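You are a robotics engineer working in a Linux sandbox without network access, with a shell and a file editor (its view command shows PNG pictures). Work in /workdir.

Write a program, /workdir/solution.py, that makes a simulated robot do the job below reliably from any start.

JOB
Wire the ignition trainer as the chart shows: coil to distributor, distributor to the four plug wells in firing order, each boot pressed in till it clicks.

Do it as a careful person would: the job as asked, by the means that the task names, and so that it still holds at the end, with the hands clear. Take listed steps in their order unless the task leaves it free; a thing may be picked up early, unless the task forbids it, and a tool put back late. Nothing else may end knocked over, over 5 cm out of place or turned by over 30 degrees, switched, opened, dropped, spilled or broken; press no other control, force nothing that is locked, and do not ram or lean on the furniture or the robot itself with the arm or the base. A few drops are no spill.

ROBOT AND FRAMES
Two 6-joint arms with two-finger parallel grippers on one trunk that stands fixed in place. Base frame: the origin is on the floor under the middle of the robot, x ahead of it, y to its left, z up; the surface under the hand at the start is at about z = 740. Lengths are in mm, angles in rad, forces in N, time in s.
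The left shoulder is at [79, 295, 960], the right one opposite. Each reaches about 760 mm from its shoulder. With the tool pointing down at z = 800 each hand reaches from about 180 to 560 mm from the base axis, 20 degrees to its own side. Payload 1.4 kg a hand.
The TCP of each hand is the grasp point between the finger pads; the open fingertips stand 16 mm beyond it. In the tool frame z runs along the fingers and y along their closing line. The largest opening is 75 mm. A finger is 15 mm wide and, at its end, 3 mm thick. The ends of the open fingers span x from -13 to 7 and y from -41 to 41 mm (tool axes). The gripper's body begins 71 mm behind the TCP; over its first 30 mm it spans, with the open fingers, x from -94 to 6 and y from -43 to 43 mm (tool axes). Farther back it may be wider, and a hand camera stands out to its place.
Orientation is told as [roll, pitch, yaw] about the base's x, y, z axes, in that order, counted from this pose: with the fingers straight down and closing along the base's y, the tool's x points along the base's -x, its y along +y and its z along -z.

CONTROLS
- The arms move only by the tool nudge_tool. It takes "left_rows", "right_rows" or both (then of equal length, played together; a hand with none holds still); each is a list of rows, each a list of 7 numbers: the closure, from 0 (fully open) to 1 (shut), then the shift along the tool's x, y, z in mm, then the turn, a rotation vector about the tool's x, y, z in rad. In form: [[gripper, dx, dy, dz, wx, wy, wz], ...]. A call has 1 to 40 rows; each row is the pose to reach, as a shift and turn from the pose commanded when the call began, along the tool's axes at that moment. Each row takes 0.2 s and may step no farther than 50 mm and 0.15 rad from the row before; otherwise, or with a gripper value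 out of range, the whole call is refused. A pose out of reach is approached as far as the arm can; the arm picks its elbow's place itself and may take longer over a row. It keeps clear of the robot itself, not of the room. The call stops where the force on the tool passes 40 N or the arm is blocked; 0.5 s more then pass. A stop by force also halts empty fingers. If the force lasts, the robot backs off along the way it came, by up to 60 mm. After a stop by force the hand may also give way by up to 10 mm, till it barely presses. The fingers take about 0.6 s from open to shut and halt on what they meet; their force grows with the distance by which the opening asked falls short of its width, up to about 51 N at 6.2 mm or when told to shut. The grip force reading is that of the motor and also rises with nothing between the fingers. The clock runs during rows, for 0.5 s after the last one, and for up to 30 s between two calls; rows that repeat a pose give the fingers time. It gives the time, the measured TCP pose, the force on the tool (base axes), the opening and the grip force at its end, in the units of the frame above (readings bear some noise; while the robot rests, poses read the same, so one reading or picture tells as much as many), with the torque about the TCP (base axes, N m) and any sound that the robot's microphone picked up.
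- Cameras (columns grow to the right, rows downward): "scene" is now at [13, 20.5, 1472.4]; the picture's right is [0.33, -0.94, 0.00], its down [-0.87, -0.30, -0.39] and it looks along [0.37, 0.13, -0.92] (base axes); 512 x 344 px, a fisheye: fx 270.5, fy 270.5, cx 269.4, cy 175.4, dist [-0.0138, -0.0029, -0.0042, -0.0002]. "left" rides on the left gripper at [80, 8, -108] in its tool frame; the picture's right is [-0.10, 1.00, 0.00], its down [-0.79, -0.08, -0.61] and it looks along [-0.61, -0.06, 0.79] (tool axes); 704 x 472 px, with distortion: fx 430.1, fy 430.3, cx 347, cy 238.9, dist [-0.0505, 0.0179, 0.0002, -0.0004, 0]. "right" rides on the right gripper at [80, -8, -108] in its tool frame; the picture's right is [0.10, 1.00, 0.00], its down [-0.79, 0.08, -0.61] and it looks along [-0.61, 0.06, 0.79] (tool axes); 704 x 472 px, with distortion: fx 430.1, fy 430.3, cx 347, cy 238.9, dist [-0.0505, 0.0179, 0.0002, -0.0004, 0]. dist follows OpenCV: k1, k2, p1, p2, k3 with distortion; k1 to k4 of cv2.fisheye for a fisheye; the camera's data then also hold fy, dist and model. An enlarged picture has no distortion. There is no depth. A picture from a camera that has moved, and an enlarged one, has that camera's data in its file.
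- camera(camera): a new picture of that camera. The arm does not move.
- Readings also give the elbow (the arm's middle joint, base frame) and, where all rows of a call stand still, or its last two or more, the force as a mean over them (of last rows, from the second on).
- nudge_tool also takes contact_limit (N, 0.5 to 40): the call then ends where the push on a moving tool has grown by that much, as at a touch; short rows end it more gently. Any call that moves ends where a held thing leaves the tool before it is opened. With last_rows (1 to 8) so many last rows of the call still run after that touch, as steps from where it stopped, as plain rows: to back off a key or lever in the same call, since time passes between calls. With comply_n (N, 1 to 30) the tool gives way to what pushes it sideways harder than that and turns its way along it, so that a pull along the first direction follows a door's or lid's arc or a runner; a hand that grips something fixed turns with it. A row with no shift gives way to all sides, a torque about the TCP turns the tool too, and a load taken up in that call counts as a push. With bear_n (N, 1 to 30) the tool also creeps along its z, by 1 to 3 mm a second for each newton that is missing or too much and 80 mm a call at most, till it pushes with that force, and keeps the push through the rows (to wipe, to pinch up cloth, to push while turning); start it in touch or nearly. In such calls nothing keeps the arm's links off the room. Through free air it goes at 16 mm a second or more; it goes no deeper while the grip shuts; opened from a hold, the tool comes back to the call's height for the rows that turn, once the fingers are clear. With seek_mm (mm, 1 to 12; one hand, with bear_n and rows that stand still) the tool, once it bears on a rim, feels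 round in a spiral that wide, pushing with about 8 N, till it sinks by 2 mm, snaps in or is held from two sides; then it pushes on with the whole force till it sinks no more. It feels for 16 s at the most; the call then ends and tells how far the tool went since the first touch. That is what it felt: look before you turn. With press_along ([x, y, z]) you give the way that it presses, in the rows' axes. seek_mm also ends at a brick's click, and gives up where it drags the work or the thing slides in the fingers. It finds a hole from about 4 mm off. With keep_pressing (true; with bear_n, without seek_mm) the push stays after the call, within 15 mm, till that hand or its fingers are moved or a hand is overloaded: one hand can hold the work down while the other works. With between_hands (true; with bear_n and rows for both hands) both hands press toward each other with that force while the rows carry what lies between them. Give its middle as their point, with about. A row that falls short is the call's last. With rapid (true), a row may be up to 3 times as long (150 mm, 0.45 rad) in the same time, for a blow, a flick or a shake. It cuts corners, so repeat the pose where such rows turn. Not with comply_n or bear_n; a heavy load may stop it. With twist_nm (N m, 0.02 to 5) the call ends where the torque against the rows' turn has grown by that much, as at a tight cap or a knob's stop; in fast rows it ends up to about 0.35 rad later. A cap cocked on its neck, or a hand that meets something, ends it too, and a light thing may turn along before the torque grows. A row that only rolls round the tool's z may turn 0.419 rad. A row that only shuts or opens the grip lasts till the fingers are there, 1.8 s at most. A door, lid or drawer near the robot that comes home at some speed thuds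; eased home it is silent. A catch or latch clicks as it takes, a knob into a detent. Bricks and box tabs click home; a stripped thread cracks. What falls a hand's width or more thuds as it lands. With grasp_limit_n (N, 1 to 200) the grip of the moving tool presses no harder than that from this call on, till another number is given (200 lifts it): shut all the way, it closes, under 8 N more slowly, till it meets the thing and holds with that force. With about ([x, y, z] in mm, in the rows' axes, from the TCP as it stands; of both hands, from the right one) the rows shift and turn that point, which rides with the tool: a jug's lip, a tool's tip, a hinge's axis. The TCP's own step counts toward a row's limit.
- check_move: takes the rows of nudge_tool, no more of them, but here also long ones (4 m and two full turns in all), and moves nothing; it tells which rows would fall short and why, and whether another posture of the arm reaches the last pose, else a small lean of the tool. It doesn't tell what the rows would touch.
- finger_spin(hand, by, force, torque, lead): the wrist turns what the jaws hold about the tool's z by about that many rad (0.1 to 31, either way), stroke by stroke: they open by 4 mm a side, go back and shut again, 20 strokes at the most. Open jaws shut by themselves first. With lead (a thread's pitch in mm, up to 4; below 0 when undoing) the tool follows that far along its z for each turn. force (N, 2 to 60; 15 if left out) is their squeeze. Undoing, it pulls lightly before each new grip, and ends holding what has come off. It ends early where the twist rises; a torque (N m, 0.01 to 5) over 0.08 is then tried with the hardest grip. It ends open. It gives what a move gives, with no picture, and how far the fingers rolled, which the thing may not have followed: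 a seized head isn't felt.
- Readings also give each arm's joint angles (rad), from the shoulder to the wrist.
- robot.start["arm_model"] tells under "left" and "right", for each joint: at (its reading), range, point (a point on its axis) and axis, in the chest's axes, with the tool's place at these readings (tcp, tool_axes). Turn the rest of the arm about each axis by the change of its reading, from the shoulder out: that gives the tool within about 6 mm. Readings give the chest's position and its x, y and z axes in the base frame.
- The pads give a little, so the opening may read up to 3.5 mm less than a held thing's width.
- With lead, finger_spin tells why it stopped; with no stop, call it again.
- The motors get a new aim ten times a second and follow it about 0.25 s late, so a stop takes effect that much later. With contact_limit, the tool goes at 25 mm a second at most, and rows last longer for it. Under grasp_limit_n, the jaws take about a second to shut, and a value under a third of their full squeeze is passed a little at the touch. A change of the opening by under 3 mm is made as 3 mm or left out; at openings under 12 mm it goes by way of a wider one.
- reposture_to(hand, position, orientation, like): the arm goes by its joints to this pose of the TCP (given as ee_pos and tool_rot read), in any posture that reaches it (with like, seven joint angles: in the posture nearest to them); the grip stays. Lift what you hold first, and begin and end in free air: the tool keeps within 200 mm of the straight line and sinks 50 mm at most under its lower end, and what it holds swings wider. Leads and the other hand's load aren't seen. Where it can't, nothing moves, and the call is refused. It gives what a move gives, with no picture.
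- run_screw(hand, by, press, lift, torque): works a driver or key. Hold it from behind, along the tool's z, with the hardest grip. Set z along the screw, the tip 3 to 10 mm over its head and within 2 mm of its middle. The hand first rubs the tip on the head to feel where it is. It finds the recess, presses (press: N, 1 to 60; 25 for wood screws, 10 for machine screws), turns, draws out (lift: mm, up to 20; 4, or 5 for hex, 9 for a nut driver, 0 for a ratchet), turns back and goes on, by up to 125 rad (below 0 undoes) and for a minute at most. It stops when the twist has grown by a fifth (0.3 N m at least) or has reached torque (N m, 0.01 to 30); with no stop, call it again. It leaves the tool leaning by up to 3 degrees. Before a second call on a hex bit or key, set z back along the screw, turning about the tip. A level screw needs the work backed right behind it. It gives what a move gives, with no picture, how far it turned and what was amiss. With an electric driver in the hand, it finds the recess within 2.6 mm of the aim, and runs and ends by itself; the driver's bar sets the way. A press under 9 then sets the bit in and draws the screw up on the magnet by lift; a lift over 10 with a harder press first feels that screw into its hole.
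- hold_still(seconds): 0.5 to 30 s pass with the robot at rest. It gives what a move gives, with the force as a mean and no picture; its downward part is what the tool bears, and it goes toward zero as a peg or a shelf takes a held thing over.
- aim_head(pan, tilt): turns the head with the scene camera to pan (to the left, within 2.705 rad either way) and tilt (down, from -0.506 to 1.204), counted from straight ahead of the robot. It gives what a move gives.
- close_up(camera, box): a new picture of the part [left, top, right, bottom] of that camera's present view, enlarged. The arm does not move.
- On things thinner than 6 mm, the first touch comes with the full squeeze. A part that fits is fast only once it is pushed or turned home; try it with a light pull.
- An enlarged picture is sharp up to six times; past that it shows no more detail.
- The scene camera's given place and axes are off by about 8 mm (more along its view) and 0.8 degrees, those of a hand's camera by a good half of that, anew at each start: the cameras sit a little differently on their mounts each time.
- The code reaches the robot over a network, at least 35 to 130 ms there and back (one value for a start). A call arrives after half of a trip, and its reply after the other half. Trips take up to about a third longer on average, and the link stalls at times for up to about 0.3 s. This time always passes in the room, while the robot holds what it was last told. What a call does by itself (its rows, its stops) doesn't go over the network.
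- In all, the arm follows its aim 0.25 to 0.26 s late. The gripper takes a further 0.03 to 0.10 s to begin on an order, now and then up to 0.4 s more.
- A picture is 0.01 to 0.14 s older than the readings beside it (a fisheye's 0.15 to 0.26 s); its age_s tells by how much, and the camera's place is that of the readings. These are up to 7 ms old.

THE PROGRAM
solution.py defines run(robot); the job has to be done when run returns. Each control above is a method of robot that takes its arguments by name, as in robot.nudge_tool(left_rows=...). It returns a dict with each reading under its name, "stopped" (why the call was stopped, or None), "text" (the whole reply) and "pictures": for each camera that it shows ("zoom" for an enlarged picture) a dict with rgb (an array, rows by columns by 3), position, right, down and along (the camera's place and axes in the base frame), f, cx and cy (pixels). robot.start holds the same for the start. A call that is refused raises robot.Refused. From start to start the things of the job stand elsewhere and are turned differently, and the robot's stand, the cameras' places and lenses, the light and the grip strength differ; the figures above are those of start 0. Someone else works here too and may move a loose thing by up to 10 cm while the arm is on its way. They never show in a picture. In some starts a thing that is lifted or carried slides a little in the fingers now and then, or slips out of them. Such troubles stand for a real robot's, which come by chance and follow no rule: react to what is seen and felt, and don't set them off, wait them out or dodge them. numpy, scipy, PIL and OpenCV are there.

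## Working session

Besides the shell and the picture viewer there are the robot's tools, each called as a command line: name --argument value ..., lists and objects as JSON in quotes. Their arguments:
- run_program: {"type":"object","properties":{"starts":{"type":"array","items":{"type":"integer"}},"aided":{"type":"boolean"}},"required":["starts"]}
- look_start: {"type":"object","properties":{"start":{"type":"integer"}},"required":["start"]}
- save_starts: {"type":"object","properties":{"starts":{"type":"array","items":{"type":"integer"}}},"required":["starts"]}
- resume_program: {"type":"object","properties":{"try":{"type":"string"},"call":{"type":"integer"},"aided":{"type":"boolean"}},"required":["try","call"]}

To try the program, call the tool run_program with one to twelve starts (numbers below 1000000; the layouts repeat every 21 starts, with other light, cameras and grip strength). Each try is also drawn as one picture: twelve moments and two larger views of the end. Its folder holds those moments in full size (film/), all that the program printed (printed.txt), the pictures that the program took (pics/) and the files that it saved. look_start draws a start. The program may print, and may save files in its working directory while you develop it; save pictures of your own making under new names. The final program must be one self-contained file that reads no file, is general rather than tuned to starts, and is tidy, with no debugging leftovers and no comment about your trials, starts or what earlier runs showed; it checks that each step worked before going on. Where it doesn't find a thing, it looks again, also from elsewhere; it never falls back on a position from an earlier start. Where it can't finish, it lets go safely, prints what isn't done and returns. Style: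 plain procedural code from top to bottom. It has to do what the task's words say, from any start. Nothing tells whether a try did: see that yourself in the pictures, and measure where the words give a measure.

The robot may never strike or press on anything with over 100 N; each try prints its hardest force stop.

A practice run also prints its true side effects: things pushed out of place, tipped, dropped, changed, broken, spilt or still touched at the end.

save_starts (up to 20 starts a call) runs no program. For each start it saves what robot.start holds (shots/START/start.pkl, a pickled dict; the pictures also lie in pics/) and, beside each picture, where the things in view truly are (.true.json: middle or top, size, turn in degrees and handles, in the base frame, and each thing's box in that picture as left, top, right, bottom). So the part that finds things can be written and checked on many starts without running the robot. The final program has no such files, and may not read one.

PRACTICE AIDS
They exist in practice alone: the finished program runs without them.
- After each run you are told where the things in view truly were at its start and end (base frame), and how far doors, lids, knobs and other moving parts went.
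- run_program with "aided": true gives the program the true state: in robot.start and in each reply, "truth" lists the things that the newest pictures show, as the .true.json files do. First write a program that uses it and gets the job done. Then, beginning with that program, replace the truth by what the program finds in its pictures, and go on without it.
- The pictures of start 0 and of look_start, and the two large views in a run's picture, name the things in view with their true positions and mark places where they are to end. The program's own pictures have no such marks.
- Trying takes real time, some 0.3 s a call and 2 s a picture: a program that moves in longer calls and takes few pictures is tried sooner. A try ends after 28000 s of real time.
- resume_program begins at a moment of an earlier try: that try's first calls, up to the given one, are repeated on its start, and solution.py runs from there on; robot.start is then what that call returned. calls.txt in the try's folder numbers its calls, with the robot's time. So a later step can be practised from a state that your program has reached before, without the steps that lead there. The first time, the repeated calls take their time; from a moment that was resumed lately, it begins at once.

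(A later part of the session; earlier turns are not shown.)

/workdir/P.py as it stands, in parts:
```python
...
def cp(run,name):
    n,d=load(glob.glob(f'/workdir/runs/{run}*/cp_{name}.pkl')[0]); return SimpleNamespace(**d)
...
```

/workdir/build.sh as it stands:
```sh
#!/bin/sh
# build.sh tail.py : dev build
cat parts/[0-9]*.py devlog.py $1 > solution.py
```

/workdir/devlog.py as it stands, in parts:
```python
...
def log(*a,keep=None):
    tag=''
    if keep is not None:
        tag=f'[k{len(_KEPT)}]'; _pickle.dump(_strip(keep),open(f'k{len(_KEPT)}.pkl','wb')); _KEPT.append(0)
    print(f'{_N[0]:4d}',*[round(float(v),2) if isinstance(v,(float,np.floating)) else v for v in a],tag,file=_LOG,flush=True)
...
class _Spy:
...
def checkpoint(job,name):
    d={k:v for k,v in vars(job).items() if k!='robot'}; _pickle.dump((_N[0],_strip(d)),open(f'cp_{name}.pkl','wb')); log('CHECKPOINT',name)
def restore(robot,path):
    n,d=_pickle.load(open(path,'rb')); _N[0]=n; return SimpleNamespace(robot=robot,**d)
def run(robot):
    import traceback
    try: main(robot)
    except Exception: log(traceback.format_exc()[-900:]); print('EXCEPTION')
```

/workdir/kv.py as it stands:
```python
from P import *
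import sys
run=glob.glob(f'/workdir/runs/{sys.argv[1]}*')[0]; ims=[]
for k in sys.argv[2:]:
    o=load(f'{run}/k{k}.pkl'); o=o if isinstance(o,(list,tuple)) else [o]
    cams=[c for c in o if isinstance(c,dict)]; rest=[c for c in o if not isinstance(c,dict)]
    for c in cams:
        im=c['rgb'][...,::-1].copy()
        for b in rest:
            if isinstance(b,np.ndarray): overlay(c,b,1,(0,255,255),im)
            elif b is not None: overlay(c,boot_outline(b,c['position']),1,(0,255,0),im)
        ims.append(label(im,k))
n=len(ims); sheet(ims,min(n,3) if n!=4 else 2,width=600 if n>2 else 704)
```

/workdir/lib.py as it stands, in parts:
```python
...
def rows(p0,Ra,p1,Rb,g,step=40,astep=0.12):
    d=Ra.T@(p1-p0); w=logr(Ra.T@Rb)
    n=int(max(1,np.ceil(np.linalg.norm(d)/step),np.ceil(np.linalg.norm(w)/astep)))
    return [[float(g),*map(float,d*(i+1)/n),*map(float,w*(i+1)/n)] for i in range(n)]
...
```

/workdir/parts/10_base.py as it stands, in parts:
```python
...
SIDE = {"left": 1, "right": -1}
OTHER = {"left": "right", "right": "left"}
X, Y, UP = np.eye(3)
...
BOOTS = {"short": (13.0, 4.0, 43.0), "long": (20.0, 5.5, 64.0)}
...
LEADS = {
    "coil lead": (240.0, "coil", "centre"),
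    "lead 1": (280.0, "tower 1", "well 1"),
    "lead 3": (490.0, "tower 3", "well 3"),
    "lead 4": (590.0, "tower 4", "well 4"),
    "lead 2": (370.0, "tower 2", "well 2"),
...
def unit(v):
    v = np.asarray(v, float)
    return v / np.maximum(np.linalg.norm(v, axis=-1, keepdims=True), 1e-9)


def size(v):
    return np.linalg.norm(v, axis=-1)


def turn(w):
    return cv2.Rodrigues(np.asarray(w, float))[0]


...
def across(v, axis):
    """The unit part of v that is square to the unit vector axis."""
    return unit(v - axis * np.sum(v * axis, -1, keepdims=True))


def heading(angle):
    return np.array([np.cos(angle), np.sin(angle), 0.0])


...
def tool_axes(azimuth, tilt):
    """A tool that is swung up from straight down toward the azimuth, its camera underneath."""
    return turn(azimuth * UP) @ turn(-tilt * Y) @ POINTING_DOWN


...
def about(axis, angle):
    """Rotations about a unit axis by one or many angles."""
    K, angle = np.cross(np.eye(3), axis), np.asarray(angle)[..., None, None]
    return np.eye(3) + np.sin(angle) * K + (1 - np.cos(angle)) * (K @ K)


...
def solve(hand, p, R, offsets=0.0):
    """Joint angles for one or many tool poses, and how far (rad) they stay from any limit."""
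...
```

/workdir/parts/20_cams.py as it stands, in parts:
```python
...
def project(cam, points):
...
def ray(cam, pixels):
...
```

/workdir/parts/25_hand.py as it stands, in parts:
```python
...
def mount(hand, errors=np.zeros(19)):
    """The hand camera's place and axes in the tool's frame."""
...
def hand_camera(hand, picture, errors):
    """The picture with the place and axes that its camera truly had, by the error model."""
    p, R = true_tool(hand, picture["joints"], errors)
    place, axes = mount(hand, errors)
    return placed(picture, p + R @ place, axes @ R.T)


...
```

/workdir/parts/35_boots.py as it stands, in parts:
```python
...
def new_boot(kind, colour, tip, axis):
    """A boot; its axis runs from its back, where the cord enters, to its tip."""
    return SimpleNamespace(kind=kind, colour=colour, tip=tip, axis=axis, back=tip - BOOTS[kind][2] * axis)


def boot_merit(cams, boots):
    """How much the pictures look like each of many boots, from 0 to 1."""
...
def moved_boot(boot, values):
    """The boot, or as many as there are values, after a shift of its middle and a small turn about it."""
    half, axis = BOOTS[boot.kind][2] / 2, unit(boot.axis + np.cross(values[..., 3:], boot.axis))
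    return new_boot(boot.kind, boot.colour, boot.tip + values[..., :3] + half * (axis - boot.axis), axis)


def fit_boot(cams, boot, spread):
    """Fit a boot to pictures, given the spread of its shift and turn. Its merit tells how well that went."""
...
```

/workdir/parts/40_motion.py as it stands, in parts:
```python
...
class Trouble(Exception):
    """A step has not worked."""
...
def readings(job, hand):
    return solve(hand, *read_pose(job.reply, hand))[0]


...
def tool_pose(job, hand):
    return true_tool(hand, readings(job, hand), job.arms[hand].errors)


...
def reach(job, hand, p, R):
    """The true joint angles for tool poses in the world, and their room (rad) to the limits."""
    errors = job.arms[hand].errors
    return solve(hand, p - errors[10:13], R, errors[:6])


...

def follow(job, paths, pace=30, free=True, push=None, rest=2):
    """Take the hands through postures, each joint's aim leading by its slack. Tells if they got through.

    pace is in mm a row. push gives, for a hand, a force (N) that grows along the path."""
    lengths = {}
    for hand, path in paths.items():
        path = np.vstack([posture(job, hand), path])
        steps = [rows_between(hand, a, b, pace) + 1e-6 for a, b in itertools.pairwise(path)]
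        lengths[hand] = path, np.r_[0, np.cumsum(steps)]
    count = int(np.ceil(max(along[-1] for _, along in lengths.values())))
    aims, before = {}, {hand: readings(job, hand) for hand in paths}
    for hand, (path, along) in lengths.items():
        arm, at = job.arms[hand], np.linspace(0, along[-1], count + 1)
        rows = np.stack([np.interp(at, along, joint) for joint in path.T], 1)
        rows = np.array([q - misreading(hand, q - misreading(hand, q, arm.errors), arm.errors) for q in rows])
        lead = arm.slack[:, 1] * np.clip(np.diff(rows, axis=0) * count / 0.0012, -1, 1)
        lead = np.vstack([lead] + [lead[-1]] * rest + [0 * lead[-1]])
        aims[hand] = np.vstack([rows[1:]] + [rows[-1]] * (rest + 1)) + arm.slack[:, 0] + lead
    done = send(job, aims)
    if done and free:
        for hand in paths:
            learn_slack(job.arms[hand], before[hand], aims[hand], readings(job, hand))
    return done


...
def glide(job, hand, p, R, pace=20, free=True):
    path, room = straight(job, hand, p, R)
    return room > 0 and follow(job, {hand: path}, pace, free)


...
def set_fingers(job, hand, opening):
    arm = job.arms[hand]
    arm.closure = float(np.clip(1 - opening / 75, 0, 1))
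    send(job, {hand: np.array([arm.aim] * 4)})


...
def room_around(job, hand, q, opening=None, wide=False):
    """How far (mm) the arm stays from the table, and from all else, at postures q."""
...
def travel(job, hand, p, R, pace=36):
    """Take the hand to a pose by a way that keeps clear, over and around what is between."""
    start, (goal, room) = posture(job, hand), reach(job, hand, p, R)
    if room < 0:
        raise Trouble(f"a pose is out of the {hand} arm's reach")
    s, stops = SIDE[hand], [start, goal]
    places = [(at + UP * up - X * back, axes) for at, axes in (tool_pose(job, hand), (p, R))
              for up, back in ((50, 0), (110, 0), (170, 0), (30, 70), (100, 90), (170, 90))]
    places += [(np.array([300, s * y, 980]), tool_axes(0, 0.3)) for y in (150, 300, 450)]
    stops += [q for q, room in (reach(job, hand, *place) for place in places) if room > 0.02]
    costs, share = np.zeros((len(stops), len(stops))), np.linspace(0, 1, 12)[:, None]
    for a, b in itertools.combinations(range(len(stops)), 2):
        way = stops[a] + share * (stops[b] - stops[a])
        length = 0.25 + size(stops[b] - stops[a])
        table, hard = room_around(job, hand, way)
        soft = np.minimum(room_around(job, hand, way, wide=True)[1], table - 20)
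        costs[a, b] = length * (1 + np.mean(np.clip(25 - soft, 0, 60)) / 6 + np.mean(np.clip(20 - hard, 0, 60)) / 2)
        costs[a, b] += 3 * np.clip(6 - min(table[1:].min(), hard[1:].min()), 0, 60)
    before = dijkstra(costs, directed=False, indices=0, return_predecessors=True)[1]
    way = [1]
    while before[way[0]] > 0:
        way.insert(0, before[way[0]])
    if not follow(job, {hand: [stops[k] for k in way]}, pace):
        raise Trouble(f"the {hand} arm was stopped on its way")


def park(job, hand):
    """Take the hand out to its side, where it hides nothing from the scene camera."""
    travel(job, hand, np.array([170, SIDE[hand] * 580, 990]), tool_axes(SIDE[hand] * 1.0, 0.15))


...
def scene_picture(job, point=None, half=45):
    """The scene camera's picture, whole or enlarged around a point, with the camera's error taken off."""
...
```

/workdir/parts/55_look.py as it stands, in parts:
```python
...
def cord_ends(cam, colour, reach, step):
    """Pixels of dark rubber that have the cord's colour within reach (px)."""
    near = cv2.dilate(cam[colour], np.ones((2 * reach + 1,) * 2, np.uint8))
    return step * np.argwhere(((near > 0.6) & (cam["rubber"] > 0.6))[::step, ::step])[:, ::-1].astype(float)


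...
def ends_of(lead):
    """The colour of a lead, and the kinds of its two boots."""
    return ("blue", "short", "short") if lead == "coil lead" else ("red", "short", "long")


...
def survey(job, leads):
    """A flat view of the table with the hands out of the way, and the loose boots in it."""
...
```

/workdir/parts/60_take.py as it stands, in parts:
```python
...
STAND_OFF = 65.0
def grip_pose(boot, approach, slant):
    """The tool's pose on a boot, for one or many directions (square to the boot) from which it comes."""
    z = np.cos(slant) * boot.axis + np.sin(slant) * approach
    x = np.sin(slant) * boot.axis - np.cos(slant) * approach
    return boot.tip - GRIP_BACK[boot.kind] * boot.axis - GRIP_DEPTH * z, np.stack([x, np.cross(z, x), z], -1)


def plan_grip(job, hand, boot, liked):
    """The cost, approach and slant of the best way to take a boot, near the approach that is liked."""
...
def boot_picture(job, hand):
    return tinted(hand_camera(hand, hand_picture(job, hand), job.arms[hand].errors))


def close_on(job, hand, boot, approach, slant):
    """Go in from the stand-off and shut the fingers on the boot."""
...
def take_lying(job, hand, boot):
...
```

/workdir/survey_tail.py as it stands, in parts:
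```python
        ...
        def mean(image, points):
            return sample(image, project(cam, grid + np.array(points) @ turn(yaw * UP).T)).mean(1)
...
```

```bash
cd /workdir && cat > s15.py <<'E'
from P import *
job=cp('018','held'); held=job.arms['left'].held; print(held)
def pose(back,axis,approach):
    n=across(held.axis*0+UP,held.axis)
    A=np.stack([held.axis,n,np.cross(held.axis,n)],1); n2=across(approach,axis); B=np.stack([axis,n2,np.cross(axis,n2)],1)
    R=B@A.T; return back-R@held.back,R
for z in (1000,1150,1300,1400):
  for y in (60,200,400):
    for pitch in (0,-.6,-1.2):
        best=[]
        for hd in (0.6,1.0,1.57,2.0):
          for sw in np.arange(0,3.2,.2):
            a=heading(hd)*np.cos(pitch)+UP*np.sin(pitch); n=about(a,-sw)@across(-UP,a)
            p,R=pose(np.array([340,y,z]),a,n); q,room=reach(job,'left',p,R); best.append((round(float(room),2),hd,round(sw,1)))
        print(z,y,pitch,max(b for b in best if b[1]==1.57),max(best))
E
python s15.py
```

```text
namespace(kind='short', colour='red', tip=array([25.23,  0.  , 24.15]), axis=array([ 0.87, -0.  ,  0.5 ]), back=array([-12.01,   0.  ,   2.65]))
1000 60 0 (0.08, 1.57, np.float64(1.0)) (0.71, 1.0, np.float64(0.8))
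1000 60 -0.6 (0.65, 1.57, np.float64(1.0)) (0.91, 1.0, np.float64(0.8))
1000 60 -1.2 (0.97, 1.57, np.float64(0.6)) (0.97, 2.0, np.float64(0.6))
1000 200 0 (0.49, 1.57, np.float64(0.8)) (0.71, 1.0, np.float64(0.6))
1000 200 -0.6 (0.81, 1.57, np.float64(1.0)) (0.81, 1.57, np.float64(1.0))
1000 200 -1.2 (0.83, 1.57, np.float64(0.6)) (0.84, 2.0, np.float64(0.4))
1000 400 0 (0.55, 1.57, np.float64(0.6)) (0.69, 2.0, np.float64(0.8))
1000 400 -0.6 (0.67, 1.57, np.float64(0.8)) (0.83, 2.0, np.float64(0.8))
1000 400 -1.2 (0.8, 1.57, np.float64(1.0)) (0.8, 1.57, np.float64(1.0))
1150 60 0 (-0.56, 1.57, np.float64(1.2)) (0.6, 1.0, np.float64(1.0))
1150 60 -0.6 (0.03, 1.57, np.float64(1.2)) (1.08, 0.6, np.float64(1.4))
1150 60 -1.2 (0.54, 1.57, np.float64(1.0)) (1.06, 0.6, np.float64(1.8))
1150 200 0 (0.27, 1.57, np.float64(1.2)) (0.68, 1.0, np.float64(1.0))
1150 200 -0.6 (0.51, 1.57, np.float64(1.4)) (0.89, 1.0, np.float64(1.4))
1150 200 -1.2 (0.63, 1.57, np.float64(1.4)) (0.91, 1.0, np.float64(1.8))
1150 400 0 (0.55, 1.57, np.float64(0.8)) (0.55, 1.57, np.float64(0.8))
1150 400 -0.6 (0.85, 1.57, np.float64(1.4)) (0.85, 1.57, np.float64(1.4))
1150 400 -1.2 (0.88, 1.57, np.float64(2.0)) (0.88, 1.57, np.float64(2.0))
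1300 60 0 (-0.96, 1.57, np.float64(0.8)) (0.52, 0.6, np.float64(1.4))
1300 60 -0.6 (-0.56, 1.57, np.float64(1.2)) (0.77, 0.6, np.float64(2.0))
1300 60 -1.2 (-0.28, 1.57, np.float64(1.2)) (0.28, 0.6, np.float64(2.2))
1300 200 0 (0.08, 1.57, np.float64(1.6)) (0.7, 0.6, np.float64(2.0))
1300 200 -0.6 (-0.01, 1.57, np.float64(1.8)) (0.87, 0.6, np.float64(2.0))
1300 200 -1.2 (-0.13, 1.57, np.float64(1.4)) (0.54, 0.6, np.float64(2.6))
1300 400 0 (0.53, 1.57, np.float64(1.2)) (0.76, 1.0, np.float64(1.8))
1300 400 -0.6 (0.81, 1.57, np.float64(1.8)) (0.86, 1.0, np.float64(2.0))
1300 400 -1.2 (0.42, 1.57, np.float64(2.2)) (0.69, 0.6, np.float64(3.0))
1400 60 0 (-1.14, 1.57, np.float64(1.2)) (0.48, 0.6, np.float64(1.8))
1400 60 -0.6 (-1.05, 1.57, np.float64(1.6)) (0.5, 0.6, np.float64(2.4))
1400 60 -1.2 (-0.9, 1.57, np.float64(1.2)) (-0.35, 0.6, np.float64(2.2))
1400 200 0 (0.08, 1.57, np.float64(1.6)) (0.8, 0.6, np.float64(2.4))
1400 200 -0.6 (-0.45, 1.57, np.float64(1.8)) (0.74, 0.6, np.float64(2.4))
1400 200 -1.2 (-0.61, 1.57, np.float64(1.6)) (-0.12, 0.6, np.float64(2.6))
1400 400 0 (0.5, 1.57, np.float64(1.6)) (0.91, 1.0, np.float64(2.0))
1400 400 -0.6 (0.57, 1.57, np.float64(2.2)) (0.92, 0.6, np.float64(3.0))
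1400 400 -1.2 (-0.24, 1.57, np.float64(2.2)) (0.03, 0.6, np.float64(3.0))
```

```bash
cd /workdir && cat >> devlog.py <<'E'
def truth(job,pat='boot',cam='scene'):
    r=job.robot.camera(camera=cam); T=r.get('truth') or []
    T=T.get('things',T) if isinstance(T,dict) else T
    return [t for t in T if pat in t['name']]
E
cat > t4.py <<'E'

def main(robot):
    robot=_Spy(robot); job=restore(robot,'/workdir/runs/018_start0/cp_held.pkl'); job.reply=robot.start
    def axes(roll,pitch=0):
        x=np.cos(roll)*Y-np.sin(roll)*UP; R=np.stack([x,np.cross(X,x),X],1); return turn(-pitch*Y)@R
    def show():
        p,R=tool_pose(job,'left'); h=job.arms['left'].held
        T=truth(job); log(job.reply['time'],'back',p+R@h.back,'axis',R@h.axis,[(t['name'][0],t['centre'],t['tilt']) for t in T if t['centre'][2]>760])
    travel(job,'left',np.array([330,470,1000.]),axes(0,-.9)); show()
    travel(job,'left',np.array([380,470,1420.]),axes(0)); 
    for k in range(8): show(); job.reply=robot.hold_still(seconds=0.7)
    travel(job,'left',np.array([380,200,1420.]),axes(0)); 
    for k in range(10): show(); job.reply=robot.hold_still(seconds=0.7)
    log(keep=scene_picture(job))
    for roll,z in ((.5,1400),(1.0,1380)):
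        travel(job,'left',np.array([380,200,z]),axes(roll)); job.reply=robot.hold_still(seconds=8); show(); show()
E
./build.sh t4.py; grep -n "^4[4-6]" runs/018_start0/calls.txt | cut -c1-100; head -3 runs/018_start0/calls.txt | cut -c1-150
```

```text
44:44 96.1 s nudge_tool
45:45 97.9 s nudge_tool
46:46 98.0 s camera
1 3.9 s nudge_tool
2 8.8 s nudge_tool
3 10.1 s aim_head
```

resume_program --try "018_start0" --call 45 --aided true

```text
start 0: the program ran to its end; ended at 98 s after 0 calls; force stops 0; side effects: ig four a is still touched; picture: runs/019_start0/film.png
truly, at the start (base frame, mm): blue coil lead middle [303.0, 210.0, 745.0]; short boot middle [275.0, 355.0, 749.0], turned 11.0 degrees; short boot middle [331.0, 65.0, 749.0], turned -170.0 degrees; shortest red lead middle [343.0, -200.0, 745.0]; short boot middle [338.0, -33.0, 749.0], turned 3.0 degrees; long boot middle [350.0, -378.0, 749.0], turned -178.0 degrees; short red lead middle [272.0, 0.0, 747.0]; short boot middle [202.0, 198.0, 749.0], turned 13.0 degrees; long boot middle [298.0, -220.0, 749.0], turned -180.0 degrees; long red lead middle [251.0, -10.0, 744.0]; short boot middle [246.0, 262.0, 749.0], turned 2.0 degrees; long boot middle [255.0, -293.0, 749.0], turned -179.0 degrees; longest red lead middle [216.0, 82.0, 744.0]; short boot middle [220.0, 404.0, 749.0], turned 144.0 degrees; long boot middle [212.0, -251.0, 749.0], turned -1.0 degrees; wiring chart middle [676.0, 24.0, 873.0], turned -102.0 degrees
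truly, at the end (base frame, mm): blue coil lead middle [303.0, 210.0, 745.0]; short boot middle [331.0, 65.0, 749.0], turned -170.0 degrees; shortest red lead middle [343.0, -200.0, 745.0]; short boot middle [338.0, -33.0, 749.0], turned 3.0 degrees; long boot middle [350.0, -378.0, 749.0], turned -178.0 degrees; short red lead middle [268.0, 2.0, 748.0]; short boot middle [203.0, 203.0, 754.0], turned 21.0 degrees; long boot middle [298.0, -219.0, 749.0], turned -176.0 degrees; long red lead middle [251.0, -10.0, 744.0]; short boot middle [246.0, 262.0, 749.0], turned 3.0 degrees; long boot middle [255.0, -293.0, 749.0], turned -179.0 degrees; longest red lead middle [217.0, 90.0, 756.0]; long boot middle [212.0, -243.0, 749.0], turned 177.0 degrees; idler pulley middle [475.0, 685.0, 752.0], turned -90.0 degrees; rusty pump gear middle [417.0, -867.0, 783.0], turned -90.0 degrees
truly, parts that move: brown kit box left front ear turns from 90 (shut) to 0 (open) degrees: -0 at the start, -0 to -0 on the way, -0 at the end
EXCEPTION
```

```bash
cd /workdir && tail -8 runs/019_start0/log.txt | cut -c1-200
```

```text
         ~~~~^^^^^^^
  File "solution.py", line 1177, in main
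    travel(job,'left',np.array([330,470,1000.]),axes(0,-.9)); show()
    ~~~~~~^^^^^^^^^^^^^^^^^^^^^^^^^^^^^^^^^^^^^^^^^^^^^^^^^^
  File "solution.py", line 834, in travel
    raise Trouble(f"a pose is out of the {hand} arm's reach")
<run_path>.Trouble: a pose is out of the left arm's reach
 
```

```bash
cd /workdir && sed -i 's/np.array(\[330,470,1000.\]),axes(0,-.9)/np.array([330,470,1000.]),axes(0.5,-.9)/' t4.py && ./build.sh t4.py && cat > rr.sh <<'E'
#!/bin/sh
# show log of the newest run(s)
for d in $(ls -d runs/$1*); do echo "== $d"; cut -c1-${2:-200} $d/log.txt; done
E
chmod +x rr.sh
```

```text
(no output)
```

resume_program --try "018_start0" --call 45 --aided true

```text
start 0: the program ran to its end; ended at 156 s after 49 calls; force stops 0; side effects: ig four a is still touched; ig four lead is still touched; picture: runs/020_start0/film.png
truly, at the start (base frame, mm): blue coil lead middle [303.0, 210.0, 745.0]; short boot middle [275.0, 355.0, 749.0], turned 11.0 degrees; short boot middle [331.0, 65.0, 749.0], turned -170.0 degrees; shortest red lead middle [343.0, -200.0, 745.0]; short boot middle [338.0, -33.0, 749.0], turned 3.0 degrees; long boot middle [350.0, -378.0, 749.0], turned -178.0 degrees; short red lead middle [272.0, 0.0, 747.0]; short boot middle [202.0, 198.0, 749.0], turned 13.0 degrees; long boot middle [298.0, -220.0, 749.0], turned -180.0 degrees; long red lead middle [251.0, -10.0, 744.0]; short boot middle [246.0, 262.0, 749.0], turned 2.0 degrees; long boot middle [255.0, -293.0, 749.0], turned -179.0 degrees; longest red lead middle [216.0, 82.0, 744.0]; short boot middle [220.0, 404.0, 749.0], turned 144.0 degrees; long boot middle [212.0, -251.0, 749.0], turned -1.0 degrees; wiring chart middle [676.0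, 24.0, 873.0], turned -102.0 degrees
truly, at the end (base frame, mm): blue coil lead middle [306.0, 213.0, 745.0]; short boot middle [275.0, 357.0, 749.0], turned 13.0 degrees; short boot middle [337.0, 68.0, 749.0], turned -169.0 degrees; shortest red lead middle [344.0, -200.0, 745.0]; short boot middle [339.0, -33.0, 749.0], turned 4.0 degrees; long boot middle [350.0, -378.0, 749.0], turned -179.0 degrees; short red lead middle [301.0, 82.0, 749.0]; short boot middle [243.0, 284.0, 749.0], turned 22.0 degrees; long boot middle [311.0, -139.0, 749.0], turned 179.0 degrees; long red lead middle [285.0, 40.0, 744.0]; short boot middle [256.0, 309.0, 749.0], turned -170.0 degrees; long boot middle [256.0, -239.0, 749.0], turned -13.0 degrees; longest red lead middle [326.0, 96.0, 1188.0]; short boot middle [388.0, 201.0, 1375.0], turned -17.0 degrees; long boot middle [315.0, 77.0, 861.0], turned 129.0 degrees; rusty pump gear middle [417.0, -867.0, 783.0], turned -90.0 degrees
```

```bash
cd /workdir && ./rr.sh 020
```

```text
== runs/020_start0
  47 102.4 back [334.27 457.45 997.77] axis [-0.02  0.76 -0.65] [('s', [331.0, 474.0, 982.0], 51)] 
  49 106.6 back [ 383.04  458.44 1418.29] axis [ 0.5   0.87 -0.01] [('s', [389.0, 481.0, 1418.0], 89), ('l', [351.0, 307.0, 843.0], 6)] 
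  51 107.9 back [ 383.04  458.34 1418.29] axis [ 0.5   0.87 -0.01] [('s', [389.0, 481.0, 1418.0], 89), ('l', [345.0, 293.0, 846.0], 8)] 
  53 109.2 back [ 383.04  458.34 1418.39] axis [ 0.5   0.87 -0.01] [('s', [389.0, 481.0, 1418.0], 89), ('l', [337.0, 285.0, 848.0], 9)] 
  55 110.5 back [ 383.04  458.34 1418.49] axis [ 0.5   0.87 -0.01] [('s', [389.0, 481.0, 1418.0], 89), ('l', [331.0, 290.0, 847.0], 8)] 
  57 111.9 back [ 382.94  458.24 1418.49] axis [ 0.5   0.87 -0.01] [('s', [389.0, 481.0, 1418.0], 89), ('l', [324.0, 294.0, 847.0], 8)] 
  59 113.2 back [ 382.94  458.24 1418.59] axis [ 0.5   0.87 -0.01] [('s', [389.0, 481.0, 1418.0], 89), ('l', [319.0, 300.0, 846.0], 7)] 
  61 114.5 back [ 382.93  458.24 1418.59] axis [ 0.5   0.87 -0.01] [('s', [389.0, 481.0, 1418.0], 89), ('l', [315.0, 309.0, 845.0], 6)] 
  63 115.8 back [ 382.93  458.24 1418.69] axis [ 0.5   0.87 -0.01] [('s', [389.0, 481.0, 1418.0], 89), ('l', [314.0, 318.0, 844.0], 5)] 
  66 120.2 back [ 383.28  186.23 1415.19] axis [ 0.5   0.86 -0.  ] [('s', [388.0, 200.0, 1416.0], 91), ('l', [347.0, 88.0, 832.0], 4)] 
  68 121.5 back [ 383.17  186.33 1415.29] axis [ 0.5   0.86 -0.  ] [('s', [388.0, 200.0, 1416.0], 91), ('l', [342.0, 77.0, 833.0], 3)] 
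  70 122.8 back [ 383.17  186.33 1415.29] axis [ 0.5   0.86 -0.  ] [('s', [388.0, 200.0, 1416.0], 91), ('l', [338.0, 72.0, 834.0], 2)] 
  72 124.2 back [ 383.17  186.33 1415.29] axis [ 0.5   0.86 -0.  ] [('s', [388.0, 200.0, 1416.0], 91), ('l', [335.0, 68.0, 834.0], 2)] 
  74 125.5 back [ 383.17  186.43 1415.29] axis [ 0.5   0.86 -0.  ] [('s', [388.0, 200.0, 1416.0], 90), ('l', [332.0, 64.0, 835.0], 2)] 
  76 126.8 back [ 383.17  186.43 1415.29] axis [ 0.5   0.86 -0.  ] [('s', [388.0, 200.0, 1416.0], 90), ('l', [330.0, 61.0, 835.0], 2)] 
  78 128.1 back [ 383.17  186.43 1415.29] axis [ 0.5   0.86 -0.  ] [('s', [388.0, 200.0, 1416.0], 90), ('l', [328.0, 60.0, 835.0], 2)] 
  80 129.4 back [ 383.07  186.43 1415.29] axis [ 0.5   0.86 -0.  ] [('s', [388.0, 200.0, 1416.0], 90), ('l', [324.0, 59.0, 835.0], 2)] 
  82 130.7 back [ 383.07  186.43 1415.29] axis [ 0.5   0.86 -0.  ] [('s', [388.0, 200.0, 1416.0], 90), ('l', [321.0, 60.0, 836.0], 2)] 
  84 132.0 back [ 383.07  186.53 1415.29] axis [ 0.5   0.86 -0.  ] [('s', [388.0, 200.0, 1416.0], 90), ('l', [320.0, 61.0, 835.0], 2)] 
  86 [k0]
  89 144.7 back [ 379.29  193.02 1411.14] axis [ 0.51  0.76 -0.41] [('s', [384.0, 206.0, 1403.0], 65), ('l', [322.0, 67.0, 860.0], 2)] 
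  90 144.7 back [ 379.29  193.02 1411.14] axis [ 0.51  0.76 -0.41] [('s', [384.0, 206.0, 1403.0], 65), ('l', [322.0, 66.0, 860.0], 2)] 
  93 155.8 back [ 382.94  193.89 1390.41] axis [ 0.5   0.47 -0.73] [('s', [388.0, 201.0, 1375.0], 42), ('l', [315.0, 77.0, 861.0], 2)] 
  94 155.8 back [ 382.94  193.89 1390.41] axis [ 0.5   0.47 -0.73] [('s', [388.0, 201.0, 1375.0], 42), ('l', [315.0, 77.0, 861.0], 2)] 
```

```bash
cd /workdir && cat > t4.py <<'E'

def main(robot):
    robot=_Spy(robot); job=restore(robot,'/workdir/runs/018_start0/cp_held.pkl'); job.reply=robot.start
    def axes(roll,pitch=0):
        x=np.cos(roll)*Y-np.sin(roll)*UP; R=np.stack([x,np.cross(X,x),X],1); return turn(-pitch*Y)@R
    def amp():
        P=[]
        for k in range(6):
            P+=[t['centre'] for t in truth(job,'long boot') if t['centre'][2]>770]; _time.sleep(0.15)
        P=np.array(P); job.reply=robot.hold_still(seconds=3); log(job.reply['time'],P.mean(0),np.ptp(P,axis=0),P[:,1])
    travel(job,'left',np.array([330,470,1000.]),axes(0.5,-.9))
    travel(job,'left',np.array([380,470,1400.]),axes(0.6)); 
    travel(job,'left',np.array([380,200,1400.]),axes(0.6)); 
    t=_time.time()
    for k in range(8): amp()
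    log(_time.time()-t)
    t=_time.time(); robot.hold_still(seconds=20); log(_time.time()-t)
E
./build.sh t4.py; ls runs/020_start0/film | head -20
```

```text
00_96s.png
01_107s.png
02_109s.png
03_113s.png
04_116s.png
05_123s.png
06_126s.png
07_129s.png
08_132s.png
09_145s.png
10_156s.png
11_156s.png
```

resume_program --try "018_start0" --call 45 --aided true

```text
start 0: the program ran to its end; ended at 168 s after 60 calls; force stops 0; side effects: ig four a is still touched; ig four lead is still touched; picture: runs/021_start0/film.png
truly, at the start (base frame, mm): blue coil lead middle [303.0, 210.0, 745.0]; short boot middle [275.0, 355.0, 749.0], turned 11.0 degrees; short boot middle [331.0, 65.0, 749.0], turned -170.0 degrees; shortest red lead middle [343.0, -200.0, 745.0]; short boot middle [338.0, -33.0, 749.0], turned 3.0 degrees; long boot middle [350.0, -378.0, 749.0], turned -178.0 degrees; short red lead middle [272.0, 0.0, 747.0]; short boot middle [202.0, 198.0, 749.0], turned 13.0 degrees; long boot middle [298.0, -220.0, 749.0], turned -180.0 degrees; long red lead middle [251.0, -10.0, 744.0]; short boot middle [246.0, 262.0, 749.0], turned 2.0 degrees; long boot middle [255.0, -293.0, 749.0], turned -179.0 degrees; longest red lead middle [216.0, 82.0, 744.0]; short boot middle [220.0, 404.0, 749.0], turned 144.0 degrees; long boot middle [212.0, -251.0, 749.0], turned -1.0 degrees; wiring chart middle [676.0, 24.0, 873.0], turned -102.0 degrees
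truly, at the end (base frame, mm): blue coil lead middle [323.0, 234.0, 746.0]; short boot middle [275.0, 374.0, 749.0], turned -158.0 degrees; short boot middle [363.0, 92.0, 749.0], turned 13.0 degrees; shortest red lead middle [344.0, -200.0, 745.0]; short boot middle [338.0, -33.0, 749.0], turned 4.0 degrees; long boot middle [350.0, -378.0, 749.0], turned -179.0 degrees; short red lead middle [302.0, 51.0, 749.0]; short boot middle [233.0, 247.0, 749.0], turned 27.0 degrees; long boot middle [300.0, -168.0, 749.0], turned 172.0 degrees; long red lead middle [272.0, 6.0, 744.0]; short boot middle [244.0, 276.0, 749.0], turned 176.0 degrees; long boot middle [253.0, -275.0, 749.0], turned 1.0 degrees; longest red lead middle [335.0, 88.0, 1185.0]; short boot middle [384.0, 205.0, 1396.0], turned -24.0 degrees; long boot middle [326.0, 70.0, 857.0], turned 150.0 degrees; rusty pump gear middle [417.0, -867.0, 783.0], turned -90.0 degrees
```

```bash
cd /workdir && ./rr.sh 021
```

```text
== runs/021_start0
  55 114.2 [316.5   66.83 863.33] [153. 144.  24.] [ 20.  -7.  26.  90. 137. 135.] 
  62 119.0 [331.    77.83 857.5 ] [85. 87. 11.] [ 35.  83. 120. 118.  78.  33.] 
  69 123.8 [329.67  69.83 857.17] [30. 80.  8.] [106. 110.  83.  48.  30.  42.] 
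  76 128.7 [326.67  64.83 857.17] [ 5. 47.  5.] [85. 60. 42. 46. 67. 89.] 
  83 133.5 [327.67  69.5  856.33] [12. 36.  3.] [53. 52. 64. 79. 88. 81.] 
  90 138.3 [327.33  71.5  856.5 ] [14. 20.  3.] [65. 75. 81. 78. 69. 61.] 
  97 143.1 [326.17  69.5  856.67] [12. 13.  1.] [77. 75. 69. 64. 64. 68.] 
 104 147.9 [326.17  69.33 856.67] [7. 8. 1.] [69. 66. 66. 69. 72. 74.] 
 104 99.15 
 105 28.6 
```

View /workdir/runs/020_start0/film.png

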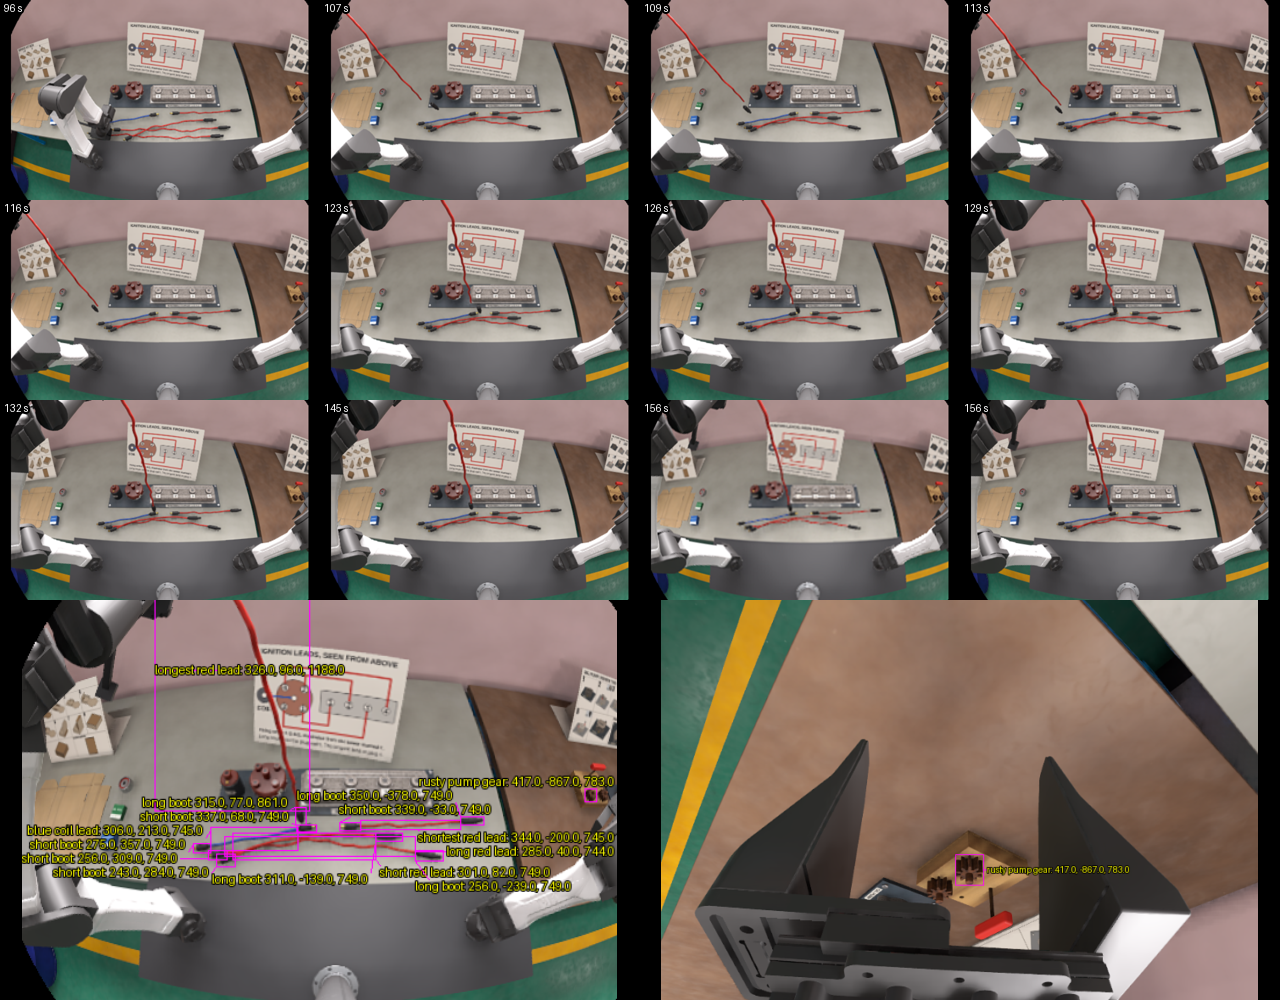

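```bash
cd /workdir
python - <<'E'
s=open('parts/40_motion.py').read()
s=s.replace('def follow(job, paths, pace=30, free=True, push=None, rest=2):','def follow(job, paths, pace=30, free=True, ease=1, rest=2):')
s=s.replace('''    pace is in mm a row. push gives, for a hand, a force (N) that grows along the path."""''','''    pace is in mm a row, and it is reached and left over ease rows."""''')
s=s.replace('''    aims, before = {}, {hand: readings(job, hand) for hand in paths}
    for hand, (path, along) in lengths.items():
        arm, at = job.arms[hand], np.linspace(0, along[-1], count + 1)
''','''    shares = np.r_[0, np.cumsum(np.convolve(np.ones(count), np.hanning(ease + 2)[1:-1]))]
    aims, before = {}, {hand: readings(job, hand) for hand in paths}
    for hand, (path, along) in lengths.items():
        arm, at = job.arms[hand], along[-1] * shares / shares[-1]
''')
s=s.replace("lead = arm.slack[:, 1] * np.clip(np.diff(rows, axis=0) * count / 0.0012, -1, 1)","lead = arm.slack[:, 1] * np.clip(np.diff(rows, axis=0) / np.diff(shares / shares[-1])[:, None] / 0.0012, -1, 1)")
s=s.replace('''    if not follow(job, {hand: [stops[k] for k in way]}, pace):''','''    if not follow(job, {hand: [stops[k] for k in way]}, pace, ease=12 if job.arms[hand].held else 1):''')
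open('parts/40_motion.py','w').write(s)
E
cat >> parts/60_take.py <<'E'


# ---------------------------------------------------------------- holding a lead up

HOIST_PITCH = 0.45  # by which the held boot points down
# How the free boot hangs then. For a cord's length: how far its back is beside and below the held
# boot's back, and how it leans.
HANGING = np.array([(240, 190, 120, 0.6), (280, 185, 175, 0.45), (370, 165, 280, 0.25), (490, 145, 412, 0.1),
                    (590, 136, 517, 0.03)])


def held_boot(job, hand):
    """The boot that a hand holds, in the world."""
    (p, R), held = tool_pose(job, hand), job.arms[hand].held
    return new_boot(held.kind, held.colour, p + R @ held.tip, R @ held.axis)


def holding_axes(held, axis, approach):
    """The tool's axes at which the held boot has this axis, the fingers coming along approach."""
    inward = across(UP, held.axis)
    return (np.stack(np.broadcast_arrays(axis, approach, np.cross(axis, approach)), -1)
            @ np.array([held.axis, inward, np.cross(held.axis, inward)]))


def hoist(job, hand, length, place, pace=24):
    """Hold the lead so that the back of its free boot hangs at the place. Gives that boot's axis."""
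    held, s, plans = job.arms[hand].held, SIDE[hand], []
    aside, below, lean = (np.interp(length, HANGING[:, 0], column) for column in HANGING.T[1:])
    for bearing in np.arange(0.3, 2.0, 0.2):
        outward, swings = heading(s * bearing), np.arange(0, 2.5, 0.15)
        axis = np.cos(HOIST_PITCH) * outward - np.sin(HOIST_PITCH) * UP
        R = holding_axes(held, axis, about(axis, -s * swings) @ across(-UP, axis))
        p = place + aside * outward + below * UP - R @ held.back
        q, room = reach(job, hand, p, R)
        costs = (abs(bearing - 1.4) + 0.3 * swings + 6 * np.clip(0.25 - room, 0, 9)
                 + 0.03 * np.clip(40 - np.minimum(*room_around(job, hand, q)), 0, 999))
        plans.append((costs.min(), p[costs.argmin()], R[costs.argmin()], outward))
    _, p, R, outward = min(plans, key=lambda plan: plan[0])
    log("hoist", _, p, outward, R[:, 2])
    travel(job, hand, p, R, pace)
    return -np.sin(lean) * outward - np.cos(lean) * UP


def spot_boot(cam, expected, spread):
    """The boot in a hand picture that is most like the expected one, within about spread (mm) of it."""
    depth, dice = (expected.back - cam["position"]) @ cam["along"], np.random.default_rng(0)
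    pixels = cord_ends(cam, expected.colour, int(9 * cam["f"] / depth), 3)
    pixels = pixels[size(pixels - project(cam, expected.back)) < 1.2 * spread * cam["f"] / depth]
    if not len(pixels):
        return None
    sights = ray(cam, pixels[dice.integers(len(pixels), size=30000)])
    ranges = size(expected.back - cam["position"]) + spread * dice.uniform(-1, 1, (len(sights), 1))
    axes = unit(expected.axis + 0.25 * dice.standard_normal(sights.shape))
    tips = cam["position"] + ranges * sights + BOOTS[expected.kind][2] * axes
    best = boot_merit([cam], new_boot(expected.kind, expected.colour, tips, axes)).argmax()
    sideways = across(axes[best], sights[best])
    axis = unit(sideways + sights[best] * (expected.axis @ sights[best]) / size(np.cross(expected.axis, sights[best])))
    boot = fit_boot([cam], new_boot(expected.kind, expected.colour, tips[best], axis), np.r_[[8.0] * 3, [0.1] * 3])
    log("spot", boot.merit, boot.back - expected.back, boot.axis, keep=(cam, boot))
    return boot if boot.merit > 0.45 else None


def look_at(job, hand, point, azimuth, distance):
    """Bring the hand to where its camera sees the point from the side, from near this azimuth."""
    options = [(abs(swing) + abs(tilt - 0.95), tool_axes(azimuth + swing, tilt))
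               for swing in np.arange(-0.6, 0.61, 0.15) for tilt in (0.5, 0.75, 0.95)]
    costs, R = (np.array(part) for part in zip(*options))
    p = point - R @ (mount(hand, job.arms[hand].errors)[0] + distance * unit([-0.45, 0, 0.89]))
    q, room = reach(job, hand, p, R)
    costs += 10 * np.clip(0.12 - room, 0, 9) + 0.05 * np.clip(30 - np.minimum(*room_around(job, hand, q)), 0, 999)
    travel(job, hand, p[costs.argmin()], R[costs.argmin()])


def take_hanging(job, hand, boot):
    """Take a boot that hangs in the air, and that the hand's camera has just found from afar."""
    far_sight = boot.tip - hand_camera(hand, {"joints": readings(job, hand)}, job.arms[hand].errors)["position"]
    far_plane = unit(np.cross(boot.axis, far_sight))
    _, approach, slant = plan_grip(job, hand, boot, heading(-0.8 * SIDE[hand]))
    p, R = grip_pose(boot, approach, slant)
    travel(job, hand, p - STAND_OFF * R[:, 2], R)
    calm = 0
    for _ in range(12):
        cam = boot_picture(job, hand)
        seen = spot_boot(cam, boot, 45)
        moved = size(seen.tip - boot.tip) if seen else 99
        calm, boot = calm + 1 if moved < 2.5 else 0, seen or boot
        log("hanging", moved, job.reply["time"])
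        if calm == 2:
            break
        job.reply = job.robot.hold_still(seconds=0.5 if moved < 2.5 or _ == 0 else min(2 + moved / 2, 12))
    else:
        raise Trouble("a hanging boot was not found at rest")
    near_plane = unit(np.cross(boot.axis, boot.tip - cam["position"]))
    axis = unit(np.linalg.solve(np.eye(3) + 30 * (np.outer(far_plane, far_plane) + np.outer(near_plane, near_plane)), boot.axis))
    boot = fit_boot([cam], moved_boot(boot, np.r_[0, 0, 0, np.cross(boot.axis, axis)]), np.r_[[2.0] * 3, [0.01] * 3])
    log("final", boot.merit, boot.back, boot.axis)
    close_on(job, hand, boot, approach, slant)
E
cat > t5.py <<'E'

def main(robot):
    robot=_Spy(robot); job=restore(robot,'/workdir/runs/018_start0/cp_cal.pkl'); job.reply=robot.start
    for lead in ('coil lead','lead 1','lead 2','lead 3'):
        view,boots=survey(job,list(LEADS)); 
        hand='right' if lead in('lead 1','lead 2') else 'left'
        b=max([b for b in boots if np.isfinite(plan_grip(job,hand,b,-UP)[0]) and b.kind==('short' if hand=='left' else 'long')],key=lambda b:b.odds[lead])
        take_lying(job,hand,b); s=SIDE[hand]
        hoist(job,hand,LEADS[lead][0],np.array([310,250*s,870.])); 
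        place=np.array([320,0,870.]); axis=hoist(job,hand,LEADS[lead][0],place)
        o=OTHER[hand]; set_fingers(job,o,60); look_at(job,o,place+25*axis,s*1.65,260)
        job.reply=robot.hold_still(seconds=6)
        h=held_boot(job,hand); T=truth(job); log(lead,'back',h.back,'axis',h.axis,[(t['name'][0],t['centre'],t['tilt']) for t in T if t['centre'][2]>760])
        colour,k1,k2=ends_of(lead); kind=k2 if hand=='left' else k1
        seen=spot_boot(boot_picture(job,o),new_boot(kind,colour,place+BOOTS[kind][2]*axis,axis),80)
        if seen:
            take_hanging(job,o,seen); log(keep=boot_picture(job,o)); checkpoint(job,'both'+lead[-1])
            set_fingers(job,o,50); job.arms[o].held=None; p,R=tool_pose(job,o); glide(job,o,p-80*R[:,2],R)
        park(job,o)
        p,R=grip_pose(b,-UP,1.05); travel(job,hand,p+150*UP-s*200*Y if 0 else p+40*UP,R); set_fingers(job,hand,40); job.arms[hand].held=None
E
./build.sh t5.py
```

```text
(no output)
```

resume_program --try "018_start0" --call 30 --aided true

```text
start 0: the program ran to its end; ended at 434 s after 146 calls; force stops 0; side effects: none; picture: runs/022_start0/film.png
truly, at the start (base frame, mm): blue coil lead middle [303.0, 210.0, 745.0]; short boot middle [275.0, 355.0, 749.0], turned 11.0 degrees; short boot middle [331.0, 65.0, 749.0], turned -170.0 degrees; shortest red lead middle [343.0, -200.0, 745.0]; short boot middle [338.0, -33.0, 749.0], turned 3.0 degrees; long boot middle [350.0, -378.0, 749.0], turned -178.0 degrees; short red lead middle [272.0, 0.0, 747.0]; short boot middle [202.0, 198.0, 749.0], turned 13.0 degrees; long boot middle [298.0, -220.0, 749.0], turned -180.0 degrees; long red lead middle [251.0, -10.0, 744.0]; short boot middle [246.0, 262.0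, 749.0], turned 2.0 degrees; long boot middle [255.0, -293.0, 749.0], turned -179.0 degrees; longest red lead middle [216.0, 82.0, 744.0]; short boot middle [220.0, 404.0, 749.0], turned 144.0 degrees; long boot middle [212.0, -251.0, 749.0], turned -1.0 degrees; wiring chart middle [676.0, 24.0, 873.0], turned -102.0 degrees
truly, at the end (base frame, mm): blue coil lead middle [308.0, 224.0, 745.0]; short boot middle [263.0, 365.0, 749.0], turned -162.0 degrees; short boot middle [362.0, 87.0, 749.0], turned 22.0 degrees; shortest red lead middle [356.0, -204.0, 745.0]; short boot middle [364.0, -36.0, 749.0], turned -2.0 degrees; long boot middle [338.0, -381.0, 749.0], turned 173.0 degrees; short red lead middle [332.0, -80.0, 751.0]; long boot middle [279.0, -296.0, 751.0], turned -21.0 degrees; long red lead middle [357.0, 47.0, 766.0]; short boot middle [254.0, 286.0, 749.0], turned -141.0 degrees; long boot middle [303.0, -196.0, 757.0], turned -48.0 degrees; longest red lead middle [222.0, 85.0, 744.0]; long boot middle [212.0, -249.0, 749.0], turned 158.0 degrees; rusty pump gear middle [417.0, -867.0, 783.0], turned -90.0 degrees; thermostat carton middle [275.0, 685.0, 754.0], turned -84.0 degrees
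truly, parts that move: brown kit box left front ear turns from 90 (shut) to 0 (open) degrees: -0 at the start, -0 to -0 on the way, -0 at the end
```

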